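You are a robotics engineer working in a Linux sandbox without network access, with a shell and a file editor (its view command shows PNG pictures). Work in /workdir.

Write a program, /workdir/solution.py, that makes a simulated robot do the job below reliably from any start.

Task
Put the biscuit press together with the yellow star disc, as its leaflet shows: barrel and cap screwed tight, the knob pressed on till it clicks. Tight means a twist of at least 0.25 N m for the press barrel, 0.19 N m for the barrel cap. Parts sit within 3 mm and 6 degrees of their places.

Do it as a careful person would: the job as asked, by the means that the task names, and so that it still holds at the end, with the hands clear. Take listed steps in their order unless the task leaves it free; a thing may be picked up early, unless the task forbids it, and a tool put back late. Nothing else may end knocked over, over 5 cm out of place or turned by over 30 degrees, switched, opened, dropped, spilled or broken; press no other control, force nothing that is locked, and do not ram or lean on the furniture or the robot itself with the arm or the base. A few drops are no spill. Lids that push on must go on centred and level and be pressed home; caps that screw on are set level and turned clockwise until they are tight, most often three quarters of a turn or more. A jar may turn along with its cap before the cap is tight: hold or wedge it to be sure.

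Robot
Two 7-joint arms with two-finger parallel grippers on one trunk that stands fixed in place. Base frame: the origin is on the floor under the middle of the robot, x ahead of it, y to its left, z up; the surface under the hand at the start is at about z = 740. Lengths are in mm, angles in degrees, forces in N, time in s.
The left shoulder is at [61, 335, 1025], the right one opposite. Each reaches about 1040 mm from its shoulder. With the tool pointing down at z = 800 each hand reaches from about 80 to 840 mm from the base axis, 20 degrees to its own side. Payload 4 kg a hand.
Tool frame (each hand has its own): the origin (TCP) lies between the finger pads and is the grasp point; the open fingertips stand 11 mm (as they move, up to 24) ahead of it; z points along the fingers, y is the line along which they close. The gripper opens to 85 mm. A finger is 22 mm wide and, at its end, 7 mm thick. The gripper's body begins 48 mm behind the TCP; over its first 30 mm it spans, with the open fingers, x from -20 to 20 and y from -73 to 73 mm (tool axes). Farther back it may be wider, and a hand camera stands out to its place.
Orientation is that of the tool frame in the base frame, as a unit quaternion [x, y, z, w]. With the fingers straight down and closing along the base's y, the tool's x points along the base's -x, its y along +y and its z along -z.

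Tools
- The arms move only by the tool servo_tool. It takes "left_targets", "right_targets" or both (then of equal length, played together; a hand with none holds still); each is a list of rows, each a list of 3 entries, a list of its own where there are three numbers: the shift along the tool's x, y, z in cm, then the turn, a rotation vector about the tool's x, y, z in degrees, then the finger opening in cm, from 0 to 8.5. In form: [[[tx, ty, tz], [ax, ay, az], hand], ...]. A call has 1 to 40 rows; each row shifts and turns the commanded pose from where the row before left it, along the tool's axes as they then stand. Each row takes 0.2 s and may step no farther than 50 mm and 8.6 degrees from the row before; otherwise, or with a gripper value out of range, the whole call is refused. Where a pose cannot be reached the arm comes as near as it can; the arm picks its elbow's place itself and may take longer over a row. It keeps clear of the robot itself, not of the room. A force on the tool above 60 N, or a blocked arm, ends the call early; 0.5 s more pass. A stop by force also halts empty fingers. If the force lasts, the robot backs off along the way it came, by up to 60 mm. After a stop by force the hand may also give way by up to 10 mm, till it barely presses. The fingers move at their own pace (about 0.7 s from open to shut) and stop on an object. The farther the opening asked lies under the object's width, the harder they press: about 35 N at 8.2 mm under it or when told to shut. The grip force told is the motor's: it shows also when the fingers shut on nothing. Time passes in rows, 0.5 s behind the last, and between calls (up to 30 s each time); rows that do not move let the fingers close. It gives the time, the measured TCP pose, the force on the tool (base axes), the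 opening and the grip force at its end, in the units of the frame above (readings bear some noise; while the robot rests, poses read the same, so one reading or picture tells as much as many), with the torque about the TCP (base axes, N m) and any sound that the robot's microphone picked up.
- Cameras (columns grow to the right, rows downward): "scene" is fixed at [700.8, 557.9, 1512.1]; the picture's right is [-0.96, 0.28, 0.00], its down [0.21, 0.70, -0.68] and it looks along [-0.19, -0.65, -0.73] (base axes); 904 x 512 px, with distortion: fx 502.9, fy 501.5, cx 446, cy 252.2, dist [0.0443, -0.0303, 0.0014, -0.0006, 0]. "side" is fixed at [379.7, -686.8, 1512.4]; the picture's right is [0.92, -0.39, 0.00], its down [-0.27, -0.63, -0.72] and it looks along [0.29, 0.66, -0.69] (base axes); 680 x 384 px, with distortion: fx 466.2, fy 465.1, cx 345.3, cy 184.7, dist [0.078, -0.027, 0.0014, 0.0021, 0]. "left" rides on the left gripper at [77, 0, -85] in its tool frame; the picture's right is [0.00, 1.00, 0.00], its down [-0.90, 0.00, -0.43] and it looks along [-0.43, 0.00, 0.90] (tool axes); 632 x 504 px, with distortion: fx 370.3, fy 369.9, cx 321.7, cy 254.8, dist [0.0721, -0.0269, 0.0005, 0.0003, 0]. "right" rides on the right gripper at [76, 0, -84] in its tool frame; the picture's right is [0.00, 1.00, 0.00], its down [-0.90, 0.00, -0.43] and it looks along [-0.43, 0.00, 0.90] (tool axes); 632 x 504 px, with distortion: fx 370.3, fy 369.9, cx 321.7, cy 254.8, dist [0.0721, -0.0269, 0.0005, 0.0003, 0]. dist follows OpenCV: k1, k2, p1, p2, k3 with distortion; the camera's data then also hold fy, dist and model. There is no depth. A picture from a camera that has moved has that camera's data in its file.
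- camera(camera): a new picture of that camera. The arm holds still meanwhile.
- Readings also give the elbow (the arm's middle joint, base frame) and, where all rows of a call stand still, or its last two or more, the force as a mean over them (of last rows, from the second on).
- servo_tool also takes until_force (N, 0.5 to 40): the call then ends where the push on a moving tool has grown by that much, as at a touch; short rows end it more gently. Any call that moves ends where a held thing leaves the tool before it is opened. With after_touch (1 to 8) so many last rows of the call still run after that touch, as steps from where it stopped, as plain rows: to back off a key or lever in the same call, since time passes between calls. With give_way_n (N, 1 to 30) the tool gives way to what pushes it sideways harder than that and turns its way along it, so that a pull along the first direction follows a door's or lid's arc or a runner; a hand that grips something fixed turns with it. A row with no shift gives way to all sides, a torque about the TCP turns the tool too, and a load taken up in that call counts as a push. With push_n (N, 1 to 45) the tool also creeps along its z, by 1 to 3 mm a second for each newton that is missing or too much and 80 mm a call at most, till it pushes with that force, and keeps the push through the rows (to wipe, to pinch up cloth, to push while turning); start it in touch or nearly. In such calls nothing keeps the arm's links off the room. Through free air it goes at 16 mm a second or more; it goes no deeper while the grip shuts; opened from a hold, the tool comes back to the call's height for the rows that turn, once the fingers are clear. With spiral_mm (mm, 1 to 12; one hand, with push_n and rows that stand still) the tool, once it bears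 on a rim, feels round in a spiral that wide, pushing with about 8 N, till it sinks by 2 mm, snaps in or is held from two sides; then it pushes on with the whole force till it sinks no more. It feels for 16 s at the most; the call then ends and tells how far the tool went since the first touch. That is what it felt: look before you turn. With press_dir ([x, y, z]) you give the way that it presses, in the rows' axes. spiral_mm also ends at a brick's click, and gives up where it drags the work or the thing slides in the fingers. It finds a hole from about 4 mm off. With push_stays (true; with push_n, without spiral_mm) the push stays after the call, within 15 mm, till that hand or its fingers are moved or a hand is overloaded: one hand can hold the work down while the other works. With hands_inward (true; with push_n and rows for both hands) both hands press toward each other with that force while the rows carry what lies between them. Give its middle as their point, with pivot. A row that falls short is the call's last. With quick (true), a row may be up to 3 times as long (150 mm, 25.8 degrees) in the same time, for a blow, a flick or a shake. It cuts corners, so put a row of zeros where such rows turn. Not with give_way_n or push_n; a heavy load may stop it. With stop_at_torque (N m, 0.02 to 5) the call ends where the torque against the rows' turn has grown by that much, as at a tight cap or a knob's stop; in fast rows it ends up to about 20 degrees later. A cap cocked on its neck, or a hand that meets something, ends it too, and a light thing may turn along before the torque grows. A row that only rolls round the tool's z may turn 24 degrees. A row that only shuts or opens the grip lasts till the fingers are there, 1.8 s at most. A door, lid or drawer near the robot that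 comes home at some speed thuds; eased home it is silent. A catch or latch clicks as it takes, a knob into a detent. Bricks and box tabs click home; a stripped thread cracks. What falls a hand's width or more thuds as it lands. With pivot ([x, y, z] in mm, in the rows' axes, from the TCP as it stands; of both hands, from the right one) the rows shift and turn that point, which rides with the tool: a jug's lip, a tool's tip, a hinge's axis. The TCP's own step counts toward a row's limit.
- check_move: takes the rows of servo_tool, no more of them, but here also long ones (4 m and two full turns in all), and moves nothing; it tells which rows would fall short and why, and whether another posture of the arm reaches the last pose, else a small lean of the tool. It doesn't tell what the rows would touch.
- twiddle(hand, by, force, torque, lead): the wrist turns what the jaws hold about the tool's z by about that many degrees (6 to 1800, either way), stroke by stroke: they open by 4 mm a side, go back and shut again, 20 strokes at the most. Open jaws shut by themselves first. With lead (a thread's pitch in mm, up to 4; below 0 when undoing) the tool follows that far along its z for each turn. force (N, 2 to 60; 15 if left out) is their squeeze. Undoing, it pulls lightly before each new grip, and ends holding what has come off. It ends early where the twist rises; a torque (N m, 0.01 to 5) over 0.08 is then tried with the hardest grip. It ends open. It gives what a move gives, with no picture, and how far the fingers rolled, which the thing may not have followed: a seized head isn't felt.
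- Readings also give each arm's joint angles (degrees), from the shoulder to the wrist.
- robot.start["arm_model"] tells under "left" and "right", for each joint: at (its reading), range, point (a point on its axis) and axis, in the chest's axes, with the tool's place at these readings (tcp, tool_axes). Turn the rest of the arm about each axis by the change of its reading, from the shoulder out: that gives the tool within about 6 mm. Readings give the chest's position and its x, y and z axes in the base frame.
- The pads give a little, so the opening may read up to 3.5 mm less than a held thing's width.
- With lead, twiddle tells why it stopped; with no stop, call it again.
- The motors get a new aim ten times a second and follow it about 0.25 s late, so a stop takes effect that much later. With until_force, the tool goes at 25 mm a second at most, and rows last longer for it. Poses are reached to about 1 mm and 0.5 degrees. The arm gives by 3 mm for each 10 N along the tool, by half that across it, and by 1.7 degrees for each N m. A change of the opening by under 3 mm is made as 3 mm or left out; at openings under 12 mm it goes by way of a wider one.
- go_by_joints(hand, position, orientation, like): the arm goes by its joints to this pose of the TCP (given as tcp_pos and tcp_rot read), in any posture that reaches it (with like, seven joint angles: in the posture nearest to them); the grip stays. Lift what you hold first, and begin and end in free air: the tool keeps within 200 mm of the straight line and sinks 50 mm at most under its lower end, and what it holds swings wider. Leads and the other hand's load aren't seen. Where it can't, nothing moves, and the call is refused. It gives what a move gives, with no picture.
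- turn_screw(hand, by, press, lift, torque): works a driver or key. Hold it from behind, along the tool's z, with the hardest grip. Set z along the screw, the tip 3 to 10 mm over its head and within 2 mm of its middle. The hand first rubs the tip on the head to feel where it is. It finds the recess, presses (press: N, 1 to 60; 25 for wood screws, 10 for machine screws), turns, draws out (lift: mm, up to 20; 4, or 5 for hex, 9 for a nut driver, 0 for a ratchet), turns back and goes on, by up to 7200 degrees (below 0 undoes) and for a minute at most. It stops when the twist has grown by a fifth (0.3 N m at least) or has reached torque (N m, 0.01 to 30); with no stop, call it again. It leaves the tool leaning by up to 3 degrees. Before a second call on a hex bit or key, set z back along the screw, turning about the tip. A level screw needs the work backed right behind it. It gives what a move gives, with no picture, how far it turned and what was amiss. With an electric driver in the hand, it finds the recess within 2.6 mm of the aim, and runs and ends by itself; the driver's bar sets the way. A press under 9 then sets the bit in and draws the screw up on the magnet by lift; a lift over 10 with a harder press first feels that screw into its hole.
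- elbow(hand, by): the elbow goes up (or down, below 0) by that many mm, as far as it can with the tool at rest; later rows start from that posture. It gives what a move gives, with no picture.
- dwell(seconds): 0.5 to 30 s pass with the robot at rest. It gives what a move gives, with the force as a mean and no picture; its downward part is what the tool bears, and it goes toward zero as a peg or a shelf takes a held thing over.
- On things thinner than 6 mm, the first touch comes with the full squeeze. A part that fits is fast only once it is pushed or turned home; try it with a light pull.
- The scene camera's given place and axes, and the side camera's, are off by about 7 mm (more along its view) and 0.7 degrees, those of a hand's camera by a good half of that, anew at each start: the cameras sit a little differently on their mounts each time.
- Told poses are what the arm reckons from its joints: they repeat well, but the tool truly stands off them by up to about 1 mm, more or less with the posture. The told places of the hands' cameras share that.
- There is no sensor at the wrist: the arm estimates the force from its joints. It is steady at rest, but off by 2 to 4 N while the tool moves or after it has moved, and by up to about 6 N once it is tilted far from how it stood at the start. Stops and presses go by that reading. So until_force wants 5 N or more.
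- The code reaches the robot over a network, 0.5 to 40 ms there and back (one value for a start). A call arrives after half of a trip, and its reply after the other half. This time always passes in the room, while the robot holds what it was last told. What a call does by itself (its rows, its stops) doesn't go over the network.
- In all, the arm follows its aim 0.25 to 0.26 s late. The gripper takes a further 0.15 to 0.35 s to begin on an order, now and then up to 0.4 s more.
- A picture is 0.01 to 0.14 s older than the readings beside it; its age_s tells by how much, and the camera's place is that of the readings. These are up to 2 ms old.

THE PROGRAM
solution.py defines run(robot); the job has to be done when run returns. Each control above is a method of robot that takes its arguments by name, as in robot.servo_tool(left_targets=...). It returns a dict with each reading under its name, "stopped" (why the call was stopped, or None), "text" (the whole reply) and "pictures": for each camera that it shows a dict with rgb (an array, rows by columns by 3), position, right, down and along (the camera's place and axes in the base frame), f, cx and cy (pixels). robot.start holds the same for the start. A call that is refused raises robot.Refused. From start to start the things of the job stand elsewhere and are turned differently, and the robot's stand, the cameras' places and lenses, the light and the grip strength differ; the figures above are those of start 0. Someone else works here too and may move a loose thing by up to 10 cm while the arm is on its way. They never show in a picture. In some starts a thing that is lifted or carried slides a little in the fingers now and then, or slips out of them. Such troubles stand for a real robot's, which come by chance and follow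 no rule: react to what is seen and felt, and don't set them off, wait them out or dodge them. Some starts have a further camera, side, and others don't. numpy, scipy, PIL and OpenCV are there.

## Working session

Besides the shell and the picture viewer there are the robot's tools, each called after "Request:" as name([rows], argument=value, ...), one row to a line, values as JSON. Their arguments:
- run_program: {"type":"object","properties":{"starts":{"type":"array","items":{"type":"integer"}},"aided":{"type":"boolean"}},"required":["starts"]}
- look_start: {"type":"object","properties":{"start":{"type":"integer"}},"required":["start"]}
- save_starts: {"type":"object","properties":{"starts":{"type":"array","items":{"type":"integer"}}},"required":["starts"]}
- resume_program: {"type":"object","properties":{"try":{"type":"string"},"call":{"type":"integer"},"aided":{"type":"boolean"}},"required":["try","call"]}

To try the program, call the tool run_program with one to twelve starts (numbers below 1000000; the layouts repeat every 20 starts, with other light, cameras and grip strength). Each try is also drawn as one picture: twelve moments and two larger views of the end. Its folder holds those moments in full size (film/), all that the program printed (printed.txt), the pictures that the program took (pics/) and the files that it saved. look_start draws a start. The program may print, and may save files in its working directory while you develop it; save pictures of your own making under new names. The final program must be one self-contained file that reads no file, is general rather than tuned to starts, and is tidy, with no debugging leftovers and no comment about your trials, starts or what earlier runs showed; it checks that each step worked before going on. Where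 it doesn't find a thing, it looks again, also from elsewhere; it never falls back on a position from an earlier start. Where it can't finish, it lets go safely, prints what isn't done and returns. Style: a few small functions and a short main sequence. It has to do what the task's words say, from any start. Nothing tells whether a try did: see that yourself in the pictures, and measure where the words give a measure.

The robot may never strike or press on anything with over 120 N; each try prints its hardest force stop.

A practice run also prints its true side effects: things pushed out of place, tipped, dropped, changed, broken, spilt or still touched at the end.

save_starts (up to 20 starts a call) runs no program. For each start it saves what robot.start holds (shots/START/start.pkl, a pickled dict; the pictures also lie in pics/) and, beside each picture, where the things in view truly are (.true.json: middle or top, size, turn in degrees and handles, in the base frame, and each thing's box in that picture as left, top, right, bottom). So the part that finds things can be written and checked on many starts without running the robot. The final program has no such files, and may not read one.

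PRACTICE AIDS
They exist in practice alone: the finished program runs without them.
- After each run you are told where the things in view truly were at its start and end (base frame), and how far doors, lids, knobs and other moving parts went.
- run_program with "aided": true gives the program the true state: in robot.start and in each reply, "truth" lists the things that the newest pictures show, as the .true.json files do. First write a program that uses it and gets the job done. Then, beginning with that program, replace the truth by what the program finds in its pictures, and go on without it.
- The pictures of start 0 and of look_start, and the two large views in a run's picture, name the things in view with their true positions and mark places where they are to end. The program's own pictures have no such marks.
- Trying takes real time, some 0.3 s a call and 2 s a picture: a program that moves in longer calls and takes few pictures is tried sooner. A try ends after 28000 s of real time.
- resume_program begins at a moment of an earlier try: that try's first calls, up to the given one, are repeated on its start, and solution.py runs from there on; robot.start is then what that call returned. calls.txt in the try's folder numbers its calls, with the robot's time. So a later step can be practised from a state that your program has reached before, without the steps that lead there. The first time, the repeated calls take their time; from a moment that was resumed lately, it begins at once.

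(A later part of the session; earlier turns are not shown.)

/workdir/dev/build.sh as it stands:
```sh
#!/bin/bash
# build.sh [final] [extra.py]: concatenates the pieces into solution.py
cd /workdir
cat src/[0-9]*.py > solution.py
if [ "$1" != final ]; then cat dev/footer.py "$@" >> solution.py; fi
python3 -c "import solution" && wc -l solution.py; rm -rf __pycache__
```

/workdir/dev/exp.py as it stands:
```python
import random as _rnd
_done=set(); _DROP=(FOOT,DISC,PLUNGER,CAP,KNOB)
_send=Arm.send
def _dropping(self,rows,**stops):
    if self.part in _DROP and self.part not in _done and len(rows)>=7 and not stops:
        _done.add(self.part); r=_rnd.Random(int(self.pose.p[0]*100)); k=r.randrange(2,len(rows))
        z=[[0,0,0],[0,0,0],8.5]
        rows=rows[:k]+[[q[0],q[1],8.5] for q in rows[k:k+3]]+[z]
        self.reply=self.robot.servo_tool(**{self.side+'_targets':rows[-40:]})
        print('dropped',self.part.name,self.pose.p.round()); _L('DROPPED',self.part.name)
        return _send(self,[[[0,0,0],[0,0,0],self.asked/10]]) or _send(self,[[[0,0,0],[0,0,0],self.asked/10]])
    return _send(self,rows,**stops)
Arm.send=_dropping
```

```bash
cd /workdir; cat src/50_handling.py src/60_steps.py; cat dev/footer.py
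```

```text
# ---------------------------------------------------------------- taking a part and putting it down

def grip_on(part, yaw, lean, height=None, over=None):
    """The tool's pose in the part's frame: fingers on both sides of the axis, leaned against it."""
    R = hand_turn(yaw, lean)
    return Pose(UP * (height or part.grip) - R[:, 2] * (fingertip(part.width) - (over or part.over)), R)


def grips_on(part, pose):
    """(extra price, grip) for all ways to take the part: from its top if it stands, else as near to that as can be."""
    def all_round(leans, *shape):
        return [grip_on(part, yaw, lean, *shape) for yaw in range(0, 360, 10) for lean in leans]

    def across(leans, *shape):
        return [(abs(lean) / 3 + abs(skew) / 2, grip_on(part, yaw + skew, lean, *shape))
                for yaw, skew, lean in itertools.product((0, 180), (0, 8, -8), leans)]

    nearly_straight = (0, 8, -8, 16, -16, 26, -26)
    if part is DISC and not at_rest(part, pose):
        return [(3 * (8 - over), grip) for over in (8, 6, 4, 2) for grip in all_round(nearly_straight, part.grip, over)]
    if pose.axis[2] > 0.7:
        return [(0, grip) for grip in all_round((-35, -48) if part is BARREL else nearly_straight)]
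    if pose.axis[2] < -0.7:
        grips = all_round((145, 132), 13, 10) if part is BARREL else all_round((135, -135), height_of(part) - 17, 11)
        return [(10, grip) for grip in grips]
    slanted, square = (35, -35, 48, -48, 60), (90, -90)
    if part is BARREL:
        good = across((-35, -48))
        poor = across((35, 48, 60, -60)) + across(square, 30) + across(square, 58) + across(square, 85)
    elif part is PLUNGER:
        good, poor = across(slanted, 70, 4) + across(slanted, 45, 4), across(square, 35, 4)
    else:
        good, poor = across(slanted, 17, 11), across(square, 17, 11)
    return good + [(extra + 20, grip) for extra, grip in poor]


def opening_for(part):
    return min(part.width + (16 if part is DISC else 26), 85)


def ways_to_take(table, part, pose, points):
    """Options to take the part that lies so. The barrel's ends look alike, so either may be taken for its top."""
    poses, options = [pose] + [pose @ END_FOR_END] * (part is BARREL and not table.ends_known), []
    for pose in poses:
        for arm, (extra, grip) in itertools.product(table.arms, grips_on(part, pose)):
            tool = pose @ grip
            if arm.part in (None, part) and tool.axis[2] < -0.3:
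                cost = extra + price(arm, tool, hand_boxes(opening_for(part)), points)
                options.append((cost, arm, [arm.drawn_in(tool.shifted(UP * 55)), tool], pose, grip))
    return options


def pick(table, part):
    """Takes the part off the table and gives the arm that holds it."""
    options = ways_to_take(table, part, table.places[part], table.obstacles([part]))
    arm, (above, planned), table.places[part], grip = table.choose(options, f'take the {part.name}')
    table.go(arm, above, opening_for(part))
    tool = table.find(arm, part) @ grip
    if apart(tool, planned) > 25:
        raise Trouble(f'the {part.name} does not lie as it did')
    arm.move(arm.drawn_in(tool.shifted(UP * 28)))
    arm.move(tool, step=5, until_force=10)
    arm.trim(tool, 0.8)
    if apart(arm.pose, table.find(arm, part, least=0.4) @ grip) > 5:
        raise Trouble(f'the {part.name} is not between the fingers')
    arm.fingers(part.width - 9)
    if not arm.grips(part.width):
        raise Trouble(f'the fingers did not close on the {part.name}')
    pose = table.places.pop(part)
    table.fallen.discard(part)
    arm.part, arm.hold, arm.hold_unsure = part, arm.pose.inv() @ pose, part is DISC and not at_rest(part, pose)
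    if part is DISC and pose.p[2] > 18:
        table.clutter = np.concatenate([table.clutter, pose @ rings([(-5, 20)], 16)])
    arm.hold = arm.hold.turned(swing(arm.hold.axis, arm.hold.axis * [1, 0, 1]), arm.pinch).shifted(-Y * arm.pinch[1])
    arm.rise(25)
    return arm


def measure_hold(arm, view):
    """Finds how the part now sits in the fingers."""
    part, tool = arm.part, view.tool
    held, best = tool @ arm.hold, Sight(None, 0, 0)
    for tilt, drop in itertools.product((0, 6, -6, 14, -14, 25, -25), (0, 6)):
        guess = held.turned(tool.R[:, 1] * tilt, tool @ arm.pinch).shifted(-UP * drop)
        sight = fit(view, part, guess, [4, 0.6, 4, 0.6, 5, 0.6], tool.R, reach=9)
        best = max(best, sight, key=score_of)
        if best.score > 0.8:
            break
    if best.score > 0.4:
        arm.hold = tool.inv() @ best.pose
    arm.hold_unsure = best.score <= 0.4


def carrying(arm, spot, yaw, axis=-UP):
    """The tool's pose that has the held part's underside at the spot; upright, unless another axis is asked for."""
    R = hand_turn(yaw) @ spin(swing(arm.hold.axis, axis))
    return Pose(spot - R @ arm.hold.p, R)


def free_spots(table, but=()):
    """(price, spot) for bare spots in front of the robot, the roomiest first."""
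    points = flat(table.obstacles(but))
    spots = [np.array([x, y, 0.0]) for x in range(400, 620, 20) for y in range(-200, 201, 20)]
    room = [np.linalg.norm(points - spot, axis=1).min(initial=150) for spot in spots]
    return sorted(((1500 / (r + 1) + np.linalg.norm(spot - [480, 0, 0]) / 15, spot) for r, spot in zip(room, spots)),
                  key=lambda entry: entry[0])


def set_down(table, arm, spots):
    """Stands the held part on one of the (price, spot) entries. If it can't stand, it is laid ready for a better grip."""
    part, points, options = arm.part, table.obstacles(), []
    under = -(arm.hold.inv() @ corners(hand_boxes(part.width)))[:, 2].min()
    upright = angle(arm.hold.axis, -UP) < 72 and under < 12
    axis, z = (-UP, max(under, 0)) if upright else (X * np.sign(arm.hold.axis[0]), radius_of(part))

    def resting(tool):
        pose = tool @ arm.hold
        tilt, height = (0, 0) if upright else min(part.rests, key=lambda rest: abs(rest[0] - 80))
        return Pose(flat(pose.p) + UP * height, spin(UP * bearing(pose.axis)) @ spin(Y * tilt))

    for (extra, spot), yaw in itertools.product(spots, range(0, 360, 20)):
        tool = carrying(arm, spot + UP * (z + 2), yaw, axis)
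        cost = extra + price(arm, tool, arm.boxes(), points)
        if cost < np.inf and not upright:
            cost += min(way[0] for way in ways_to_take(table, part, resting(tool), points))
        options.append((cost, arm, [tool.shifted(UP * 25), tool], spot, yaw))
    _, (above, _), spot, yaw = table.choose(options, f'set the {part.name} down')
    table.go(arm, above)
    view = table.look(arm)
    if upright and not arm.camera_doubt:
        measure_hold(arm, view)
    arm.move(carrying(arm, spot + UP * (z + 18), yaw, axis))
    arm.lower(arm.pose.p[2] - 16, 24)
    table.places[part] = resting(arm.pose)
    arm.let_go(part.width + 24)
    arm.rise(45)


def put_aside(table, arm):
    set_down(table, arm, free_spots(table)[:48:6])


def well_held(arm):
    """Whether the part is held from above, so that the camera shows its underside; the disc, by the very fingertips."""
    if arm.hold_unsure or arm.part is DISC and arm.hold.p[2] < fingertip(DISC.width) - 1.5:
        return False
    return angle(arm.hold.axis, -UP) < (56 if arm.part is BARREL and arm.hold.axis[0] < 0 else 32)


def fetch(table, part):
    """Gives an arm that holds the part well, which may take putting it down and a new grip."""
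    arm = next((arm for arm in table.arms if arm.part is part), None)
    if arm and arm.tangled:
        put_aside(table, arm)
    for _ in range(4):
        arm = arm if arm and arm.part else pick(table, part)
        if well_held(arm):
            return arm
        put_aside(table, arm)
    raise Trouble(f'the {part.name} can not be held well')


# ---------------------------------------------------------------- the steps

# entry: height of the part's underside where it meets the press; loose: where it comes to rest before it is made fast,
# give or take play; top: height to be felt when it is home, with the fingers open by feeler; twist: N m to tighten it.
Joint = namedtuple('Joint', 'entry loose play top feeler twist')
JOINTS = {DISC: Joint(25, 12, 0, 17, 0, 0), BARREL: Joint(28, 21.8, 1.6, 132, 36, 0.38),
          PLUNGER: Joint(132, 17, 15, 164, 0, 0), CAP: Joint(164, 127, 10, 136, 36, 0.32),
          KNOB: Joint(164, 155, 4.5, 183, 0, 0)}
RIM = 25


def upright_at(table, arms, spot, opening, what):
    """An arm and a clear pose for it with the fingers straight down at the spot."""
    tools, points = [Pose(spot, hand_turn(yaw)) for yaw in range(0, 360, 15)], table.obstacles([FOOT] + table.fitted)
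    arm, (tool,) = table.choose([(price(arm, tool, hand_boxes(opening), points), arm, [tool])
                                 for arm in arms for tool in tools], what)
    return arm, tool


def feel_table(table, arm):
    """Touches the bare table to learn its height as this arm reckons it."""
    _, tool = upright_at(table, [arm], free_spots(table)[0][1] + UP * 45, 0, 'feel the table')
    table.go(arm, tool, 0)
    arm.lower(fingertip(0) + 2, 40)
    height = arm.pose.p[2] - fingertip(0)
    arm.rise(30)
    if abs(height) > 15:
        raise Trouble('the table is not felt where it is seen')
    arm.table += height


def holds_on_foot(table, spot, but):
    """Options to hold the foot from the side, low enough to leave the top to the other hand."""
    points, options = table.obstacles(but), []
    for arm, heading in itertools.product(table.arms, range(30, 150, 10)):
        R = hand_turn(180 - arm.sign * heading, 66)
        tool = Pose(spot + UP * 17.5 - 14 * R[:, 2], R)
        back = tool.shifted(-65 * tool.axis)
        cost = price(arm, tool, hand_boxes(76), points) + price(arm, back, hand_boxes(76), points)
        options.append((cost / 2, arm, [back, tool]))
    return options


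def place_foot(table):
    """Stands the empty foot where both arms get at it and nothing is in their way, unless it is there."""
    if table.fitted or table.site and FOOT in table.places and np.linalg.norm(table.places[FOOT].p - table.site.p) < 20:
        return
    spots = [(extra + abs(spot[1]) / 15 + min(hold[0] for hold in holds_on_foot(table, spot, [FOOT, DISC, BARREL])), spot)
             for extra, spot in free_spots(table, [FOOT])[:40]]
    set_down(table, fetch(table, FOOT), sorted(spots, key=lambda entry: entry[0])[:3])
    table.site = table.places[FOOT]


def calibrate(table, arm):
    """Learns how the hand's camera really sits, from views of the foot from all round."""
    place_foot(table)
    sightings, shift = [], (0, 25, -25, 45)[len(table.unlucky) % 4]
    for roll, height, aside in ((60, 140, 60), (60, 55, 0), (150, 70, -35), (240, 55, 0), (240, 140, 60)):
        foot = table.places[FOOT].p
        R = hand_turn(bearing(foot - arm.shoulder) + arm.sign * (roll + shift))
        tool = Pose(foot + UP * height + R[:, 1] * aside, R)
        while gap(hand_boxes(85), tool, table.obstacles()) < 15:
            tool = tool.shifted(UP * 10)
        table.go(arm, tool, 85)
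        view = table.look(arm)
        pose = table.see(arm, view, FOOT)
        sightings.append((table.unblocked(view, arm, FOOT, pose), pose))
    error, table.places[FOOT], residual = camera_error_from(sightings)
    if residual > 2.5:
        raise Trouble('the views of the foot do not agree')
    arm.camera_error, arm.camera_doubt = error, 0


def feel_in(arm, foot, yaw):
    """Lowers the held part into the press, trying spots round its axis till the part goes in.

    A barrel that stops high everywhere stays: its thread has caught, and the foot has come along to each spot.
    """
    joint = JOINTS[arm.part]
    hops = [0 * X, 0 * X] + [spin(UP * (a + 20 * r)) @ X * r for r in (1.5, 3) for a in range(0, 360, 60)]
    for turn, hop in enumerate(hops):
        if turn:
            arm.rise(joint.entry + 3 - (arm.pose @ arm.hold).p[2])
        if turn == 1 and arm.part is BARREL:
            measure_hold(arm, arm.look())
        start = carrying(arm, foot + hop + UP * (joint.entry + 3), yaw)
        arm.move(start, step=5, until_force=10)
        arm.trim(start)
        home = start.p[2] - 3 - (joint.entry - joint.loose)
        if arm.lower(home + joint.play, start.p[2] - home + 5):
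            break
    else:
        if arm.part is not BARREL:
            raise Trouble(f'the {arm.part.name} does not go in')
    arm.rise(0.8)


def dip_in(arm, foot, yaw):
    """The fingers don't fit into the foot: dips one edge of the disc in and slides it against the wall, to drop from there."""
    tool = carrying(arm, foot + UP * (RIM + 3), yaw, np.array([np.copysign(0.31, arm.hold.axis[0]), 0, -0.95]))
    tool = tool.shifted(UP * max(RIM + 1 - (tool @ corners(hand_boxes(DISC.width)))[:, 2].min(), 0))
    ahead = unit(flat(tool.R @ arm.hold.axis))
    arm.move(tool.shifted(UP * 8 - ahead * 5))
    arm.move(tool.shifted(-ahead * 5), step=3, until_force=10)
    arm.trim(tool.shifted(-ahead * 5), 0.7)
    arm.move(tool.shifted(ahead * 6), step=1.5, until_force=10)


def insert(table, part):
    """Brings the part over the press, sees how it sits in the fingers, lowers it and lets go of it there."""
    arm, joint, options = fetch(table, part), JOINTS[part], []
    foot, points = table.places[FOOT].p, table.obstacles([FOOT] + table.fitted)
    for yaw, side in itertools.product(range(0, 360, 15), (65, -65)):
        home = carrying(arm, foot + UP * joint.loose, yaw)
        aside = carrying(arm, foot + UP * (joint.entry + 25), yaw).shifted(flat(home.R @ [-20, side, -110]))
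        cost = price(arm, home, arm.boxes(), points) + price(arm, aside, arm.boxes(), points)
        options.append((cost, arm, [aside, home], yaw))
    _, (aside, _), yaw = table.choose(options, f'bring the {part.name} to the press')
    table.go(arm, aside)
    view = table.look(arm)
    measure_hold(arm, view)
    if not well_held(arm):
        raise Trouble(f'the {part.name} does not sit well in the fingers')
    planned, foot = foot, table.see(arm, view, FOOT).p
    if np.linalg.norm(foot - planned) > 20:
        raise Trouble('the foot has moved')
    arm.move(carrying(arm, foot + UP * (joint.entry + 12), yaw))
    (dip_in if part is DISC else feel_in)(arm, foot, yaw)
    arm.let_go(part.width + 14)
    table.fitted.append(part)
    arm.rise(40)


def feel_top(table, part, force=6):
    """Presses on the top of the press and tells by how much it stands too high."""
    joint = JOINTS[part]
    level = joint.top + fingertip(joint.feeler)
    clear = max(joint.top, 164 * (PLUNGER in table.fitted), RIM) + 40
    arm, tool = upright_at(table, table.arms, table.places[FOOT].p + UP * (clear + 24), 36, 'feel the press')
    table.go(arm, tool, 60)
    over = Pose(table.find(arm, FOOT).p + UP * (clear + 10), tool.R)
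    arm.asked = joint.feeler
    arm.move(over)
    arm.fingers(joint.feeler)
    arm.lower(level + joint.loose - part.seat + 1.2, arm.pose.p[2] - level + 6)
    if force > 6:
        arm.touch(30, force)
    height = arm.pose.p[2] - level
    arm.rise(clear - joint.top)
    return height


def centre(table, part, off):
    """Closes the fingers round a part that is caught on the press from three sides, so that it drops in."""
    spot = table.places[FOOT].p + UP * max(part.seat + off, RIM) + grip_on(part, 0, 0).p
    arm, tool = upright_at(table, table.arms, spot, 76, f'centre the {part.name}')
    table.go(arm, tool.shifted(UP * 50), part.width + 20)
    tool = Pose(table.find(arm, FOOT).p + UP * spot[2], tool.R)
    for turn in (0, 60, -60):
        arm.move(tool.turned(UP * turn, tool.p), step=5, until_force=10)
        arm.trim(tool)
        arm.fingers(part.width - 5)
        arm.fingers(part.width + 20)
    arm.rise(50)


def twist_tight(table, turner, holder, part):
    """Turns the part till it stops, then on in small steps till the holding hand feels the whole twist."""
    twist, start, joint = JOINTS[part].twist, turner.pose, turner.joints[6]
    for _ in range(4):
        turner.reply = turner.robot.twiddle(hand=turner.side, by=1200, force=20, torque=twist - 0.05, lead=2.5)
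        turner.asked = turner.opening
        table.threaded |= 'the twist' in turner.reply['text']
        turner.unwind(joint)
        turner.move(start)
        turner.trim(start)
        turner.fingers(0)
        rest = holder.torque()
        felt = any(not turner.send([[[0, 0, 0], [0, 0, 0.75], 0]] * 2) and rest - holder.torque() > twist for _ in range(12))
        turner.fingers(part.width + 14)
        turner.move(start)
        if felt:
            return
    raise Trouble(f'the {part.name} does not get tight')


def screw(table, part):
    """One hand holds the foot while the other screws the part tight from above."""
    options, foot = [], table.places[FOOT].p
    height = JOINTS[part].top + (3 if part is BARREL else 7)
    for (cost, holder, poses), flip in itertools.product(holds_on_foot(table, foot, [FOOT] + table.fitted), (45, 225)):
        turner, yaw = table.other(holder), bearing(poses[1].axis) + flip
        sweep = [Pose(foot + UP * height, hand_turn(yaw - by)) for by in (0, 65, 130)]
        cost += max(price(turner, tool, hand_boxes(72), table.obstacles([FOOT] + table.fitted)) for tool in sweep)
        options.append((cost, holder, poses, sweep[0]))
    holder, (back, side), top = table.choose(options, f'hold the foot for the {part.name}')
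    turner = table.other(holder)
    table.go(turner, top.shifted(UP * 75), 76)
    moved = table.find(turner, FOOT).p - foot
    top, back, side = top.shifted(moved), back.shifted(moved), side.shifted(moved)
    table.together = True
    table.go(holder, back, 76)
    off = table.find(holder, FOOT).p - foot - moved
    if np.linalg.norm(off) > 8:
        raise Trouble('the foot has moved')
    side = side.shifted(side.R[:, 1] * (off @ side.R[:, 1]))
    holder.move(side, step=8, until_force=12)
    holder.trim(side, 0.8)
    holder.fingers(0)
    if not holder.grips(FOOT.width):
        raise Trouble('the fingers did not close on the foot')
    turner.move(top.shifted(UP * 40))
    turner.move(top, step=6, until_force=10)
    turner.trim(top)
    twist_tight(table, turner, holder, part)
    withdraw(table)


def withdraw(table):
    """Opens the empty hands and draws them back along their fingers, the upper one first."""
    for arm in sorted(table.arms, key=lambda arm: -arm.pose.p[2]):
        if arm.part and not arm.grips(arm.part.width):
            spot = flat((arm.pose @ arm.hold).p)
            if FOOT in table.places and np.linalg.norm(spot - table.places[FOOT].p) < 20:
                table.fitted.append(arm.part)
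            else:
                table.lose(arm.part, spot)
            table.fallen.add(arm.part)
            arm.part = None
        if arm.pose.p[2] < 230:
            if not arm.part:
                arm.let_go(max(arm.asked, arm.opening + 14))
            arm.send(arm.rows([arm.drawn_in(arm.pose.shifted(65 * (UP if arm.part else -arm.pose.axis)))], step=20))
    table.together = False


def fit_part(table, part):
    """Puts the part in, feels that it sits, makes it fast in the way that it takes and feels that it is home."""
    joint = JOINTS[part]
    place_foot(table)
    if part not in table.fitted:
        table.arms[0].clicked = table.arms[1].clicked = False
        insert(table, part)
    off = feel_top(table, part)
    if off < -2.5:
        table.fitted.remove(part)
        table.lose(part, table.places[FOOT].p)
        table.fallen.add(part)
        raise Trouble(f'the {part.name} is not in the press')
    if part is BARREL and off < 2.4 and not table.threaded:
        table.fitted.remove(part)
        table.places[part], table.ends_known = table.seat(part) @ END_FOR_END, True
        raise Trouble('the barrel does not meet the thread, so its other end goes down')
    if off > joint.loose - part.seat + 2:
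        centre(table, part, off)
        raise Trouble(f'the {part.name} was caught {off:.0f} mm over its place')
    if joint.twist:
        screw(table, part)
    if joint.loose > part.seat and abs(feel_top(table, part, 28 if part is KNOB else 6)) > 2:
        raise Trouble(f'the {part.name} has not gone home')
    if part is KNOB and not any(arm.clicked for arm in table.arms):
        raise Trouble('the knob has not clicked')


def attempt(table, step, *arguments):
    """Does a step; after a trouble it draws back, finds everything anew and tries again in another way."""
    table.unlucky = []
    for turn in range(10):
        try:
            if turn:
                withdraw(table)
            if table.missing():
                table.survey()
            return step(table, *arguments)
        except table.troubles as trouble:
            print(f'Trouble: {trouble}.')
            table.unlucky += table.chosen
    raise Trouble


def stand_back(table):
    """Puts down what is still held and takes both hands away."""
    with contextlib.suppress(*table.troubles):
        withdraw(table)
    for arm in table.arms:
        with contextlib.suppress(*table.troubles):
            if arm.part:
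                put_aside(table, arm)
        with contextlib.suppress(*table.troubles):
            table.park(arm)


def run(robot):
    table, to_do = Table(robot), list(PARTS[1:])
    with contextlib.suppress(*table.troubles):
        for arm in table.arms:
            arm.untangle()
        for step, arm in itertools.product((feel_table, calibrate), table.arms):
            attempt(table, step, arm)
        while to_do:
            attempt(table, fit_part, to_do[0])
            to_do.pop(0)
    stand_back(table)
    print(f'Not done: {", ".join(part.name for part in to_do)}.' if to_do else 'The press is put together.')


# ================= development logging (not part of the final program) =================
import time as _time, pickle as _pickle, traceback as _tb
np.set_printoptions(precision=1, suppress=True, linewidth=220)
_NAMES={'foot':'biscuit press foot','press':'biscuit press foot','yellow disc':'yellow star disc','barrel':'press barrel','plunger':'press plunger','cap':'barrel cap','knob':'plunger knob'}
class _D: t=0; truth=[]; log=None; views=[]; depth=0; n=0; calls=0; table=None
def _L(*a):
    if _D.log is None: _D.log=open('log.txt','w')
    print('%6.1f c%d'%(_D.t,_D.calls),'  '*_D.depth,*a,file=_D.log,flush=True)
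def _tr(part):
    for t in _D.truth:
        if t['name']==_NAMES[part.name]: return t
def _cmp(part,pose):
    t=_tr(part)
    if not t: return ''
    p=[q for q in PARTS if _NAMES[q.name]==t['name']][0]
    return 'err %s true %s tilt %s yaw %s'%(middle_of(p,pose)+UP*740-t['centre'],t['centre'],t['tilt'],t['yaw'])
def _ps(p): return '%s yaw %.0f lean %.1f'%(p.p,bearing(spin(swing(p.axis,-UP))@-p.R[:,0]),angle(p.axis,-UP))
_STD=('time','left_','right_','chest','right joints','left joints')
def _extra(r): return ' | '.join(l for l in r['text'].split('\n') if not l.startswith(_STD))[:400]
class _Robot:
    def __init__(s,r): s._r=r; s.start=r.start; s.Refused=r.Refused
    def __getattr__(s,k):
        f=getattr(s._r,k)
        def g(**kw):
            try: r=f(**kw)
            except s.Refused as e: _L('REFUSED',k,e); raise
            _D.calls+=1
            if 'time' in r: _D.t=r['time']
            if k=='camera':
                _D.truth=r.get('truth') or []
                if isinstance(_D.truth,dict): _D.truth=_D.truth['things']
            elif k=='check_move':
                if 'every row is in reach' not in r['text']: _L('check',list(kw)[0][:1],r['text'].replace('\n',' ')[:260])
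            else:
                sd='left' if 'left_targets' in kw or kw.get('hand')=='left' else 'right'
                if k=='dwell': _L('dwell T',r['left_ft_torque'],r['right_ft_torque'],'F',r['left_wrist_force'],r['right_wrist_force'],_extra(r))
                else:
                    p=Pose(np.array(r[sd+'_tcp_pos'])-UP*740,Rotation.from_quat(r[sd+'_tcp_rot']).as_matrix())
                    _L('.',sd[0].upper(),k[:5],len(kw.get(sd+'_targets',[])),{a:b for a,b in kw.items() if 'targets' not in a and a not in('hand','position','orientation','like')} or '',_ps(p),'w',r[sd+'_gripper_width'],'F',r[sd+'_wrist_force'],'J',np.array(r[sd+'_joint angles']).round().astype(int),'ez',round(r[sd+'_elbow'][2]-740),_extra(r).replace('the force on the tool changed by as much as was asked; the commanded pose now','force')[:300])
            return r
        return g
def _wrap(owner,name,before=None,after=None):
    f=owner[name] if isinstance(owner,dict) else getattr(owner,name)
    def g(*a,**k):
        if before: _L('>',name,before(*a,**k))
        _D.depth+=bool(before)
        try: r=f(*a,**k)
        except Trouble as e:
            if not hasattr(e,'seen'): e.seen=1; _L('TROUBLE in',name,e)
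            raise
        finally: _D.depth-=bool(before)
        if after:
            m=after(r,*a,**k)
            if m is not None: _L('=',name,m)
        return r
    if isinstance(owner,dict): owner[name]=g
    else: setattr(owner,name,g)
def _nm(*a,**k): return ' '.join(getattr(x,'name',getattr(x,'side','')) for x in a if isinstance(x,(Part,Arm)))
_G=globals()
for _n in ('pick','set_down','feel_table','place_foot','calibrate','insert','screw','withdraw','fit_part','centre'): _wrap(_G,_n,_nm)
_wrap(_G,'feel_top',_nm,lambda r,*a:'%.1f'%r)
_wrap(Table,'survey',_nm,lambda r,t,*a:'; '.join('%s %s ax %s'%(p.name,q.p,q.axis) for p,q in t.places.items())+' clutter %d'%len(t.clutter))
_wrap(Table,'lose',None,lambda r,t,p,near:'LOST %s %s'%(p.name,near))
_wrap(Table,'see',None,lambda r,t,arm,v,p,*a:'%s %s score %.2f share %.2f %s'%(p.name,r.p,_D.last.score,_D.last.share,_cmp(p,r)))
def _keep(r,*a): _D.last=r
_wrap(_G,'refit',None,_keep)
def _keepfit(r,*a,**k): _D.fits.append(r.score)
_D.fits=[]
_wrap(_G,'fit',None,_keepfit)
def _mh0(arm,v): _D.fits=[]; _D.h0=arm.hold; return ''
_wrap(_G,'measure_hold',_mh0,lambda r,arm,v:'%s moved %s (underside %s) turned %s scores %s %s'%(arm.part.name,arm.hold@(UP*arm.part.grip)-_D.h0@(UP*arm.part.grip),arm.hold.p-_D.h0.p,swing(_D.h0.axis,arm.hold.axis),' '.join('%.2f'%x for x in _D.fits),_cmp(arm.part,v.tool@arm.hold)))
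_wrap(_G,'camera_error_from',None,lambda r,*a:'%s %s foot %s res %.2f'%(r[0].p,np.round(rotvec_of(r[0].R),2).tolist(),r[1].p,r[2]))
_View=View.__init__
def _view(self,picture,arm):
    _View(self,picture,arm)
    t=_D.table
    e=dict(n=len(_D.views),call=_D.calls,side=arm.side,pic={k:v for k,v in picture.items() if k!='rgb'},png=cv2.imencode('.png',picture['rgb'])[1].tobytes(),table=arm.table,w=arm.opening,error=(arm.camera_error.p,arm.camera_error.R),mount=(arm.mount.p,arm.mount.R),doubt=arm.camera_doubt,truth=_D.truth,part=arm.part and arm.part.name,hold=arm.part and (arm.hold.p,arm.hold.R),places={p.name:(q.p,q.R) for p,q in t.places.items()},fitted=[p.name for p in t.fitted])
    _D.views.append(e); _L('view',e['n'],arm.side)
View.__init__=_view
_Table=Table.__init__
def _table(self,robot): _D.table=self; self.places={}; self.fitted=[]; _Table(self,robot)
Table.__init__=_table
_run=run
def run(robot):
    t0=_time.process_time()
    try: _run(_Robot(robot))
    except Exception: _L(_tb.format_exc()); print(_tb.format_exc()[-700:])
    finally:
        _pickle.dump(_D.views,open('views.pkl','wb')); print('t=%.0f calls=%d views=%d cpu=%.0f'%(_D.t,_D.calls,len(_D.views),_time.process_time()-t0))
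```

```bash
cd /workdir; dev/build.sh dev/exp.py
```

```text
1486 solution.py
```

Request:
run_program(starts=[131,135,136,138], aided=true)

```text
start 131: the program ran to its end; ended at 1104 s after 668 calls; force stops 0; side effects: none; picture: runs/044_start131/film.png
truly, at the start (base frame, mm): biscuit press foot middle [642.0, -32.0, 752.0], turned -14.0 degrees; yellow star disc middle [522.0, -308.0, 761.0], turned 66.0 degrees; press plunger middle [723.0, 11.0, 813.0], turned 103.0 degrees; press barrel middle [440.0, -138.0, 763.0], turned -31.0 degrees; barrel cap middle [644.0, 69.0, 750.0], turned -82.0 degrees; plunger knob middle [700.0, -237.0, 754.0], turned 106.0 degrees; pressing block middle [530.0, 285.0, 752.0], turned 90.0 degrees; pink flower disc middle [450.0, -277.0, 761.0], turned 66.0 degrees; pressing block middle [620.0, 285.0, 752.0], turned 90.0 degrees; disc rest middle [522.0, -308.0, 749.0], turned 156.0 degrees; green clover disc middle [593.0, -339.0, 761.0], turned 66.0 degrees; strainer plate middle [540.0, 390.0, 748.0], turned 90.0 degrees; thrust collar middle [705.0, 285.0, 744.0], turned 90.0 degrees; pressing plate middle [660.0, 390.0, 753.0], turned 90.0 degrees
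truly, at the end (base frame, mm): biscuit press foot middle [480.0, 18.0, 752.0], turned -19.0 degrees; yellow star disc middle [480.0, 18.0, 754.0], turned 91.0 degrees; press plunger middle [683.0, 103.0, 759.0], turned -98.0 degrees; press barrel middle [480.0, 18.0, 814.0], turned 139.0 degrees; barrel cap middle [645.0, 69.0, 750.0], turned -82.0 degrees; plunger knob middle [700.0, -237.0, 754.0], turned 106.0 degrees; strainer plate middle [540.0, 390.0, 748.0], turned 90.0 degrees; green clover disc middle [593.0, -339.0, 761.0], turned 66.0 degrees; pink flower disc middle [450.0, -277.0, 761.0], turned 66.0 degrees; disc rest middle [522.0, -308.0, 749.0], turned 156.0 degrees; pressing block middle [530.0, 285.0, 752.0], turned 90.0 degrees; pressing plate middle [660.0, 390.0, 753.0], turned 90.0 degrees; pressing block middle [620.0, 285.0, 752.0], turned 90.0 degrees; thrust collar middle [705.0, 285.0, 744.0], turned 90.0 degrees
truly, parts that move: brown carton back top flap turns from 90 (shut) to 0 (open) degrees: 0 at the start, 0 to 0 on the way, 0 at the end
dropped foot [501.   1.  49.]
Trouble: the foot slipped out of the fingers.
dropped yellow disc [ 502. -236.  125.]
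Trouble: the yellow disc slipped out of the fingers.
dropped plunger [577.  51. 291.]
Trouble: the plunger slipped out of the fingers.
Trouble: the cap is nowhere to be seen.
Trouble: the cap is nowhere to be seen.
Trouble: the cap is nowhere to be seen.
Trouble: the cap is nowhere to be seen.
Trouble: the cap is nowhere to be seen.
Trouble: the cap is nowhere to be seen.
Trouble: the cap is nowhere to be seen.
Trouble: the cap is nowhere to be seen.
Trouble: the cap is nowhere to be seen.
Not done: plunger, cap, knob.
t=1104 calls=668 views=149 cpu=151

start 135: the program ran to its end; ended at 524 s after 306 calls; force stops 0; side effects: none; picture: runs/044_start135/film.png
truly, at the start (base frame, mm): biscuit press foot middle [635.0, 23.0, 752.0], turned 68.0 degrees; yellow star disc middle [614.0, -368.0, 761.0], turned 66.0 degrees; press plunger middle [764.0, -122.0, 813.0], turned -178.0 degrees; press barrel middle [620.0, -151.0, 763.0], turned -37.0 degrees; barrel cap middle [507.0, -159.0, 750.0], turned 81.0 degrees; plunger knob middle [523.0, 51.0, 754.0], turned 121.0 degrees; pink flower disc middle [543.0, -336.0, 761.0], turned 66.0 degrees; disc rest middle [614.0, -368.0, 749.0], turned 156.0 degrees; green clover disc middle [686.0, -399.0, 761.0], turned 66.0 degrees; pressing block middle [580.0, 285.0, 752.0], turned 90.0 degrees; pressing block middle [670.0, 285.0, 752.0], turned 90.0 degrees; strainer plate middle [590.0, 390.0, 748.0], turned 90.0 degrees
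truly, at the end (base frame, mm): biscuit press foot middle [540.0, 4.0, 752.0], turned 80.0 degrees; yellow star disc middle [540.0, 5.0, 754.0], turned 151.0 degrees; press plunger middle [809.0, -18.0, 753.0], turned 149.0 degrees; press barrel middle [540.0, 4.0, 814.0], turned 46.0 degrees; barrel cap middle [507.0, -159.0, 750.0], turned 81.0 degrees; plunger knob middle [433.0, 81.0, 754.0], turned 119.0 degrees; pink flower disc middle [543.0, -336.0, 761.0], turned 66.0 degrees; strainer plate middle [590.0, 390.0, 748.0], turned 90.0 degrees; disc rest middle [614.0, -368.0, 749.0], turned 156.0 degrees; pressing block middle [580.0, 285.0, 752.0], turned 90.0 degrees; green clover disc middle [686.0, -399.0, 761.0], turned 66.0 degrees; pressing plate middle [710.0, 390.0, 753.0], turned 90.0 degrees; pressing block middle [670.0, 285.0, 752.0], turned 90.0 degrees
Trouble: the knob is no longer where it was.
dropped yellow disc [604. -20.  74.]
Trouble: the yellow disc slipped out of the fingers.
Trouble: the barrel slipped out of the fingers.
Trouble: the barrel is not between the fingers.
Trouble: the foot is no longer where it was.
dropped plunger [ 717. -112.  325.]
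Trouble: the plunger slipped out of the fingers.
Trouble: there is no way to take the plunger.
Trouble: there is no way to take the plunger.
Trouble: there is no way to take the plunger.
Trouble: there is no way to take the plunger.
Trouble: there is no way to take the plunger.
Trouble: there is no way to take the plunger.
Trouble: there is no way to take the plunger.
Trouble: there is no way to take the plunger.
Trouble: there is no way to take the plunger.
Not done: plunger, cap, knob.
t=524 calls=306 views=54 cpu=69

start 136: the program ran to its end; ended at 945 s after 569 calls; force stops 0; side effects: none; picture: runs/044_start136/film.png
truly, at the start (base frame, mm): biscuit press foot middle [736.0, 152.0, 752.0], turned -119.0 degrees; yellow star disc middle [619.0, -260.0, 761.0], turned 87.0 degrees; press plunger middle [629.0, -71.0, 813.0], turned 162.0 degrees; press barrel middle [741.0, -82.0, 763.0], turned -8.0 degrees; barrel cap middle [612.0, 106.0, 750.0], turned 41.0 degrees; plunger knob middle [814.0, -162.0, 754.0], turned -20.0 degrees; pink flower disc middle [541.0, -255.0, 761.0], turned 87.0 degrees; disc rest middle [619.0, -260.0, 749.0], turned 177.0 degrees; green clover disc middle [697.0, -265.0, 761.0], turned 87.0 degrees; pressing block middle [630.0, 385.0, 752.0], turned 90.0 degrees; pressing block middle [720.0, 385.0, 752.0], turned 90.0 degrees; strainer plate middle [640.0, 490.0, 748.0], turned 90.0 degrees
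truly, at the end (base frame, mm): biscuit press foot middle [455.0, 2.0, 752.0], turned -23.0 degrees; yellow star disc middle [454.0, 1.0, 754.0], turned 139.0 degrees; press plunger middle [455.0, 2.0, 830.0], turned -169.0 degrees; press barrel middle [455.0, 2.0, 814.0], turned 133.0 degrees; barrel cap middle [455.0, 2.0, 872.0], turned 3.0 degrees; plunger knob middle [455.0, 2.0, 909.0], turned -14.0 degrees; strainer plate middle [640.0, 490.0, 748.0], turned 90.0 degrees; pressing block middle [630.0, 385.0, 752.0], turned 90.0 degrees; pink flower disc middle [541.0, -255.0, 761.0], turned 87.0 degrees; pressing block middle [720.0, 385.0, 752.0], turned 90.0 degrees; disc rest middle [619.0, -260.0, 749.0], turned 177.0 degrees; pressing plate middle [760.0, 490.0, 753.0], turned 90.0 degrees; green clover disc middle [697.0, -265.0, 761.0], turned 87.0 degrees
truly, parts that move: brown carton left top flap turns from 90 (shut) to 0 (open) degrees: 0 at the start, 0 to 0 on the way, 0 at the end
dropped foot [461.  -0.  51.]
Trouble: the foot slipped out of the fingers.
dropped yellow disc [ 564. -136.  100.]
Trouble: the yellow disc slipped out of the fingers.
dropped plunger [585. -31. 244.]
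Trouble: the plunger slipped out of the fingers.
dropped cap [588.  80. 110.]
Trouble: the cap slipped out of the fingers.
dropped knob [ 730. -107.  116.]
Trouble: the knob slipped out of the fingers.
Trouble: the knob slipped out of the fingers.
The press is put together.
t=945 calls=569 views=87 cpu=79

start 138: the program ran to its end; ended at 994 s after 589 calls; force stops 1, the hardest at 69 N; side effects: none; picture: runs/044_start138/film.png
truly, at the start (base frame, mm): biscuit press foot middle [638.0, -70.0, 752.0], turned -174.0 degrees; yellow star disc middle [589.0, -244.0, 761.0], turned 83.0 degrees; press plunger middle [460.0, 160.0, 813.0], turned 159.0 degrees; press barrel middle [525.0, -57.0, 763.0], turned -86.0 degrees; barrel cap middle [712.0, 221.0, 750.0], turned -59.0 degrees; plunger knob middle [514.0, 66.0, 754.0], turned -58.0 degrees; pink flower disc middle [511.0, -234.0, 761.0], turned 83.0 degrees; pressing block middle [530.0, 385.0, 752.0], turned 90.0 degrees; disc rest middle [589.0, -244.0, 749.0], turned 173.0 degrees; pressing block middle [620.0, 385.0, 752.0], turned 90.0 degrees; green clover disc middle [666.0, -253.0, 761.0], turned 83.0 degrees; strainer plate middle [540.0, 490.0, 748.0], turned 90.0 degrees; thrust collar middle [705.0, 385.0, 744.0], turned 90.0 degrees; pressing plate middle [660.0, 490.0, 753.0], turned 90.0 degrees; biscuit press leaflet middle [891.0, -260.0, 873.0], turned -90.0 degrees
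truly, at the end (base frame, mm): biscuit press foot middle [403.0, -2.0, 752.0], turned -162.0 degrees; yellow star disc middle [403.0, -3.0, 754.0], turned -37.0 degrees; press plunger middle [404.0, -2.0, 830.0], turned 138.0 degrees; press barrel middle [403.0, -2.0, 814.0], turned 131.0 degrees; barrel cap middle [403.0, -2.0, 872.0], turned 117.0 degrees; plunger knob middle [404.0, -2.0, 909.0], turned -46.0 degrees; strainer plate middle [540.0, 490.0, 748.0], turned 90.0 degrees; pressing block middle [530.0, 385.0, 752.0], turned 90.0 degrees; pressing block middle [620.0, 385.0, 752.0], turned 90.0 degrees; pressing plate middle [660.0, 490.0, 753.0], turned 90.0 degrees; pink flower disc middle [511.0, -234.0, 761.0], turned 83.0 degrees; thrust collar middle [705.0, 385.0, 744.0], turned 90.0 degrees; disc rest middle [589.0, -244.0, 749.0], turned 173.0 degrees; green clover disc middle [666.0, -253.0, 761.0], turned 83.0 degrees
dropped foot [401.  -1.  50.]
Trouble: the foot slipped out of the fingers.
Trouble: the views of the foot do not agree.
dropped yellow disc [ 499. -137.  100.]
Trouble: the yellow disc slipped out of the fingers.
Trouble: the fingers did not close on the yellow disc.
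dropped cap [461.  35. 210.]
Trouble: the cap slipped out of the fingers.
Trouble: the cap does not lie as it did.
Trouble: the cap is not seen where it was.
Trouble: the left arm was stopped: stopped in row 2 (left hand): the force on the tool passed its limit at 69 N (the readings are from after the stop); the commanded pose is now the measured one.
Trouble: the right arm fell short.
Trouble: the right arm fell short.
Trouble: the left arm fell short.
Trouble: the left arm fell short.
Trouble: the cap is not seen where it was.
dropped knob [466.  17. 223.]
Trouble: the knob slipped out of the fingers.
The press is put together.
t=994 calls=589 views=89 cpu=76
```

```bash
cd /workdir; cat dev/lg.sh; grep -n "DROPPED\|TROUBLE\|LOST\|= survey" runs/044_start131/log.txt | cut -c1-260 | head -30; echo; grep -n "DROPPED\|TROUBLE\|LOST\|= survey" runs/044_start138/log.txt | cut -c1-300
```

```text
#!/bin/bash
# lg.sh run [from-pattern] [lines] [width]: the log, compact
f=/workdir/runs/$1/log.txt
sed -n "/${2:-view 0 }/,\$p" $f | sed -e 's/stopped in row \([0-9]*\) (\(left\|right\) hand): force lies on the row.s line, as far along as the tool got/STOP \1/' -e "s/{'until_force': \([0-9]*\)}/uf\1/" -e 's/  */ /g' -e 's/ servo / /' | head -${3:-100} | cut -c1-${4:-200}
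15:  40.8 c14  = survey foot [640.4 -30.5  -0. ] ax [0. 0. 1.]; cap [642.7  71.2   0. ] ax [0. 0. 1.]; yellow disc [ 518.1 -315.9   -0. ] ax [0. 0. 1.]; barrel [ 488.  -159.6   23.4] ax [-0.9  0.5  0. ]; knob [ 692.5 -238.8    0. ] ax [0. 0. 1.]; plunger [722.
40:  76.2 c34        DROPPED foot
42:  77.5 c35        TROUBLE in set_down the foot slipped out of the fingers
44:  77.5 c35    = lose LOST foot [500.3  -0.7   0. ]
56:  91.4 c48  = survey cap [647.4  74.5   0. ] ax [0. 0. 1.]; yellow disc [ 513.7 -310.3   -0. ] ax [0. 0. 1.]; barrel [ 481.5 -169.4   23.4] ax [-0.9  0.5  0. ]; knob [ 699.8 -231.     0. ] ax [0. 0. 1.]; plunger [722.5  13.2  -0. ] ax [0. 0. 1.]; foot [523.
133: 165.2 c102      DROPPED yellow disc
135: 166.7 c103      TROUBLE in insert the yellow disc slipped out of the fingers
137: 166.7 c103    = lose LOST yellow disc [ 500.  -240.3    0. ]
146: 174.1 c112  = survey cap [639.5  69.5   0. ] ax [0. 0. 1.]; barrel [ 488.7 -166.6   23.4] ax [-0.9  0.5  0. ]; knob [ 699.7 -236.8    0. ] ax [0. 0. 1.]; plunger [722.5  13.2  -0. ] ax [0. 0. 1.]; foot [482.2  16.8   0. ] ax [0. 0. 1.]; yellow disc [ 521.
305: 396.5 c241      DROPPED plunger
307: 398.2 c242      TROUBLE in insert the plunger slipped out of the fingers
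309: 398.2 c242    = lose LOST plunger [576.1  47.2   0. ]
313: 399.9 c245    = lose LOST cap [643.5  68.9   0. ]
346: 484.7 c288    TROUBLE in survey the cap is nowhere to be seen
380: 548.1 c331    TROUBLE in survey the cap is nowhere to be seen
415: 613.7 c375    TROUBLE in survey the cap is nowhere to be seen
450: 678.5 c419    TROUBLE in survey the cap is nowhere to be seen
488: 761.4 c466    TROUBLE in survey the cap is nowhere to be seen
530: 842.1 c517    TROUBLE in survey the cap is nowhere to be seen
569: 928.2 c565    TROUBLE in survey the cap is nowhere to be seen
613:1018.3 c618    TROUBLE in survey the cap is nowhere to be seen
652:1099.4 c666    TROUBLE in survey the cap is nowhere to be seen

16:  43.4 c15  = survey foot [640.1 -70.5  -0. ] ax [0. 0. 1.]; knob [516.6  64.8   0. ] ax [0. 0. 1.]; yellow disc [ 591.4 -243.4   19. ] ax [0. 0. 1.]; plunger [463.7 161.5   0. ] ax [0. 0. 1.]; cap [713.5 220.6   0. ] ax [0. 0. 1.]; barrel [ 523.  -112.    23.4] ax [-0.1  1.   0. ] clutter 395
41:  85.2 c35        DROPPED foot
43:  86.5 c36        TROUBLE in set_down the foot slipped out of the fingers
45:  86.5 c36    = lose LOST foot [400.2  -1.1   0. ]
57: 103.3 c49  = survey knob [514.2  68.4   0. ] ax [0. 0. 1.]; yellow disc [ 592.4 -241.8   19. ] ax [0. 0. 1.]; plunger [463.7 161.5   0. ] ax [0. 0. 1.]; cap [713.5 220.6   0. ] ax [0. 0. 1.]; barrel [ 528.9 -111.3   23.4] ax [-0.1  1.   0. ]; foot [403.8   2.7  -0. ] ax [0. 0. 1.] clutter 395
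119: 166.9 c92    TROUBLE in calibrate the views of the foot do not agree
179: 222.5 c136      DROPPED yellow disc
181: 224.1 c137      TROUBLE in insert the yellow disc slipped out of the fingers
183: 224.1 c137    = lose LOST yellow disc [ 495.5 -138.3    0. ]
192: 232.2 c146  = survey knob [511.7  68.    0. ] ax [0. 0. 1.]; plunger [460.2 157.    0. ] ax [0. 0. 1.]; cap [713.5 220.6   0. ] ax [0. 0. 1.]; barrel [ 527.4 -114.2   23.4] ax [-0.1  1.   0. ]; foot [399.    0.3   0. ] ax [0. 0. 1.]; yellow disc [ 529.4 -175.2   -0. ] ax [0. 0. 1.] clutter 411
206: 241.6 c154        TROUBLE in pick the fingers did not close on the yellow disc
413: 529.9 c319      DROPPED cap
415: 531.4 c320      TROUBLE in insert the cap slipped out of the fingers
417: 531.4 c320    = lose LOST cap [461.6  34.5   0. ]
430: 548.9 c334  = survey knob [513.1  67.5   0. ] ax [0. 0. 1.]; foot [403.3  -0.1   0. ] ax [0. 0. 1.]; cap [433.7  35.8  10.9] ax [0.3 0.3 0.9] clutter 411
438: 552.7 c337        TROUBLE in pick the cap does not lie as it did
450: 566.0 c344        = lose LOST cap [435.8  40.2  24.9]
451: 566.0 c344        TROUBLE in see the cap is not seen where it was
469: 594.8 c364  = survey knob [513.6  65.7   0. ] ax [0. 0. 1.]; foot [403.4  -1.3   0. ] ax [0. 0. 1.]; cap [438.3  40.4  22.4] ax [-0.3 -0.4 -0.9] clutter 411
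480: 608.4 c370        TROUBLE in pick the left arm was stopped: stopped in row 2 (left hand): the force on the tool passed its limit at 69 N (the readings are from after the stop); the commanded pose is now the measured one
493: 624.5 c378        TROUBLE in pick the right arm fell short
504: 637.3 c384        TROUBLE in pick the right arm fell short
517: 651.3 c392        TROUBLE in pick the left arm fell short
528: 662.8 c398        TROUBLE in pick the left arm fell short
540: 675.7 c405        = lose LOST cap [438.6  41.1  22.4]
541: 675.7 c405        TROUBLE in see the cap is not seen where it was
554: 693.0 c418  = survey knob [513.   67.6   0. ] ax [0. 0. 1.]; foot [404.3  -0.4   0. ] ax [0. 0. 1.]; cap [446.7  49.5   0. ] ax [0. 0. 1.] clutter 411
667: 886.4 c512      DROPPED knob
669: 887.7 c513      TROUBLE in insert the knob slipped out of the fingers
671: 887.7 c513    = lose LOST knob [465.5  19.    0. ]
684: 906.0 c527  = survey foot [403.2  -1.7   0. ] ax [0. 0. 1.]; knob [467.4 -14.8   0. ] ax [0. 0. 1.] clutter 411
```

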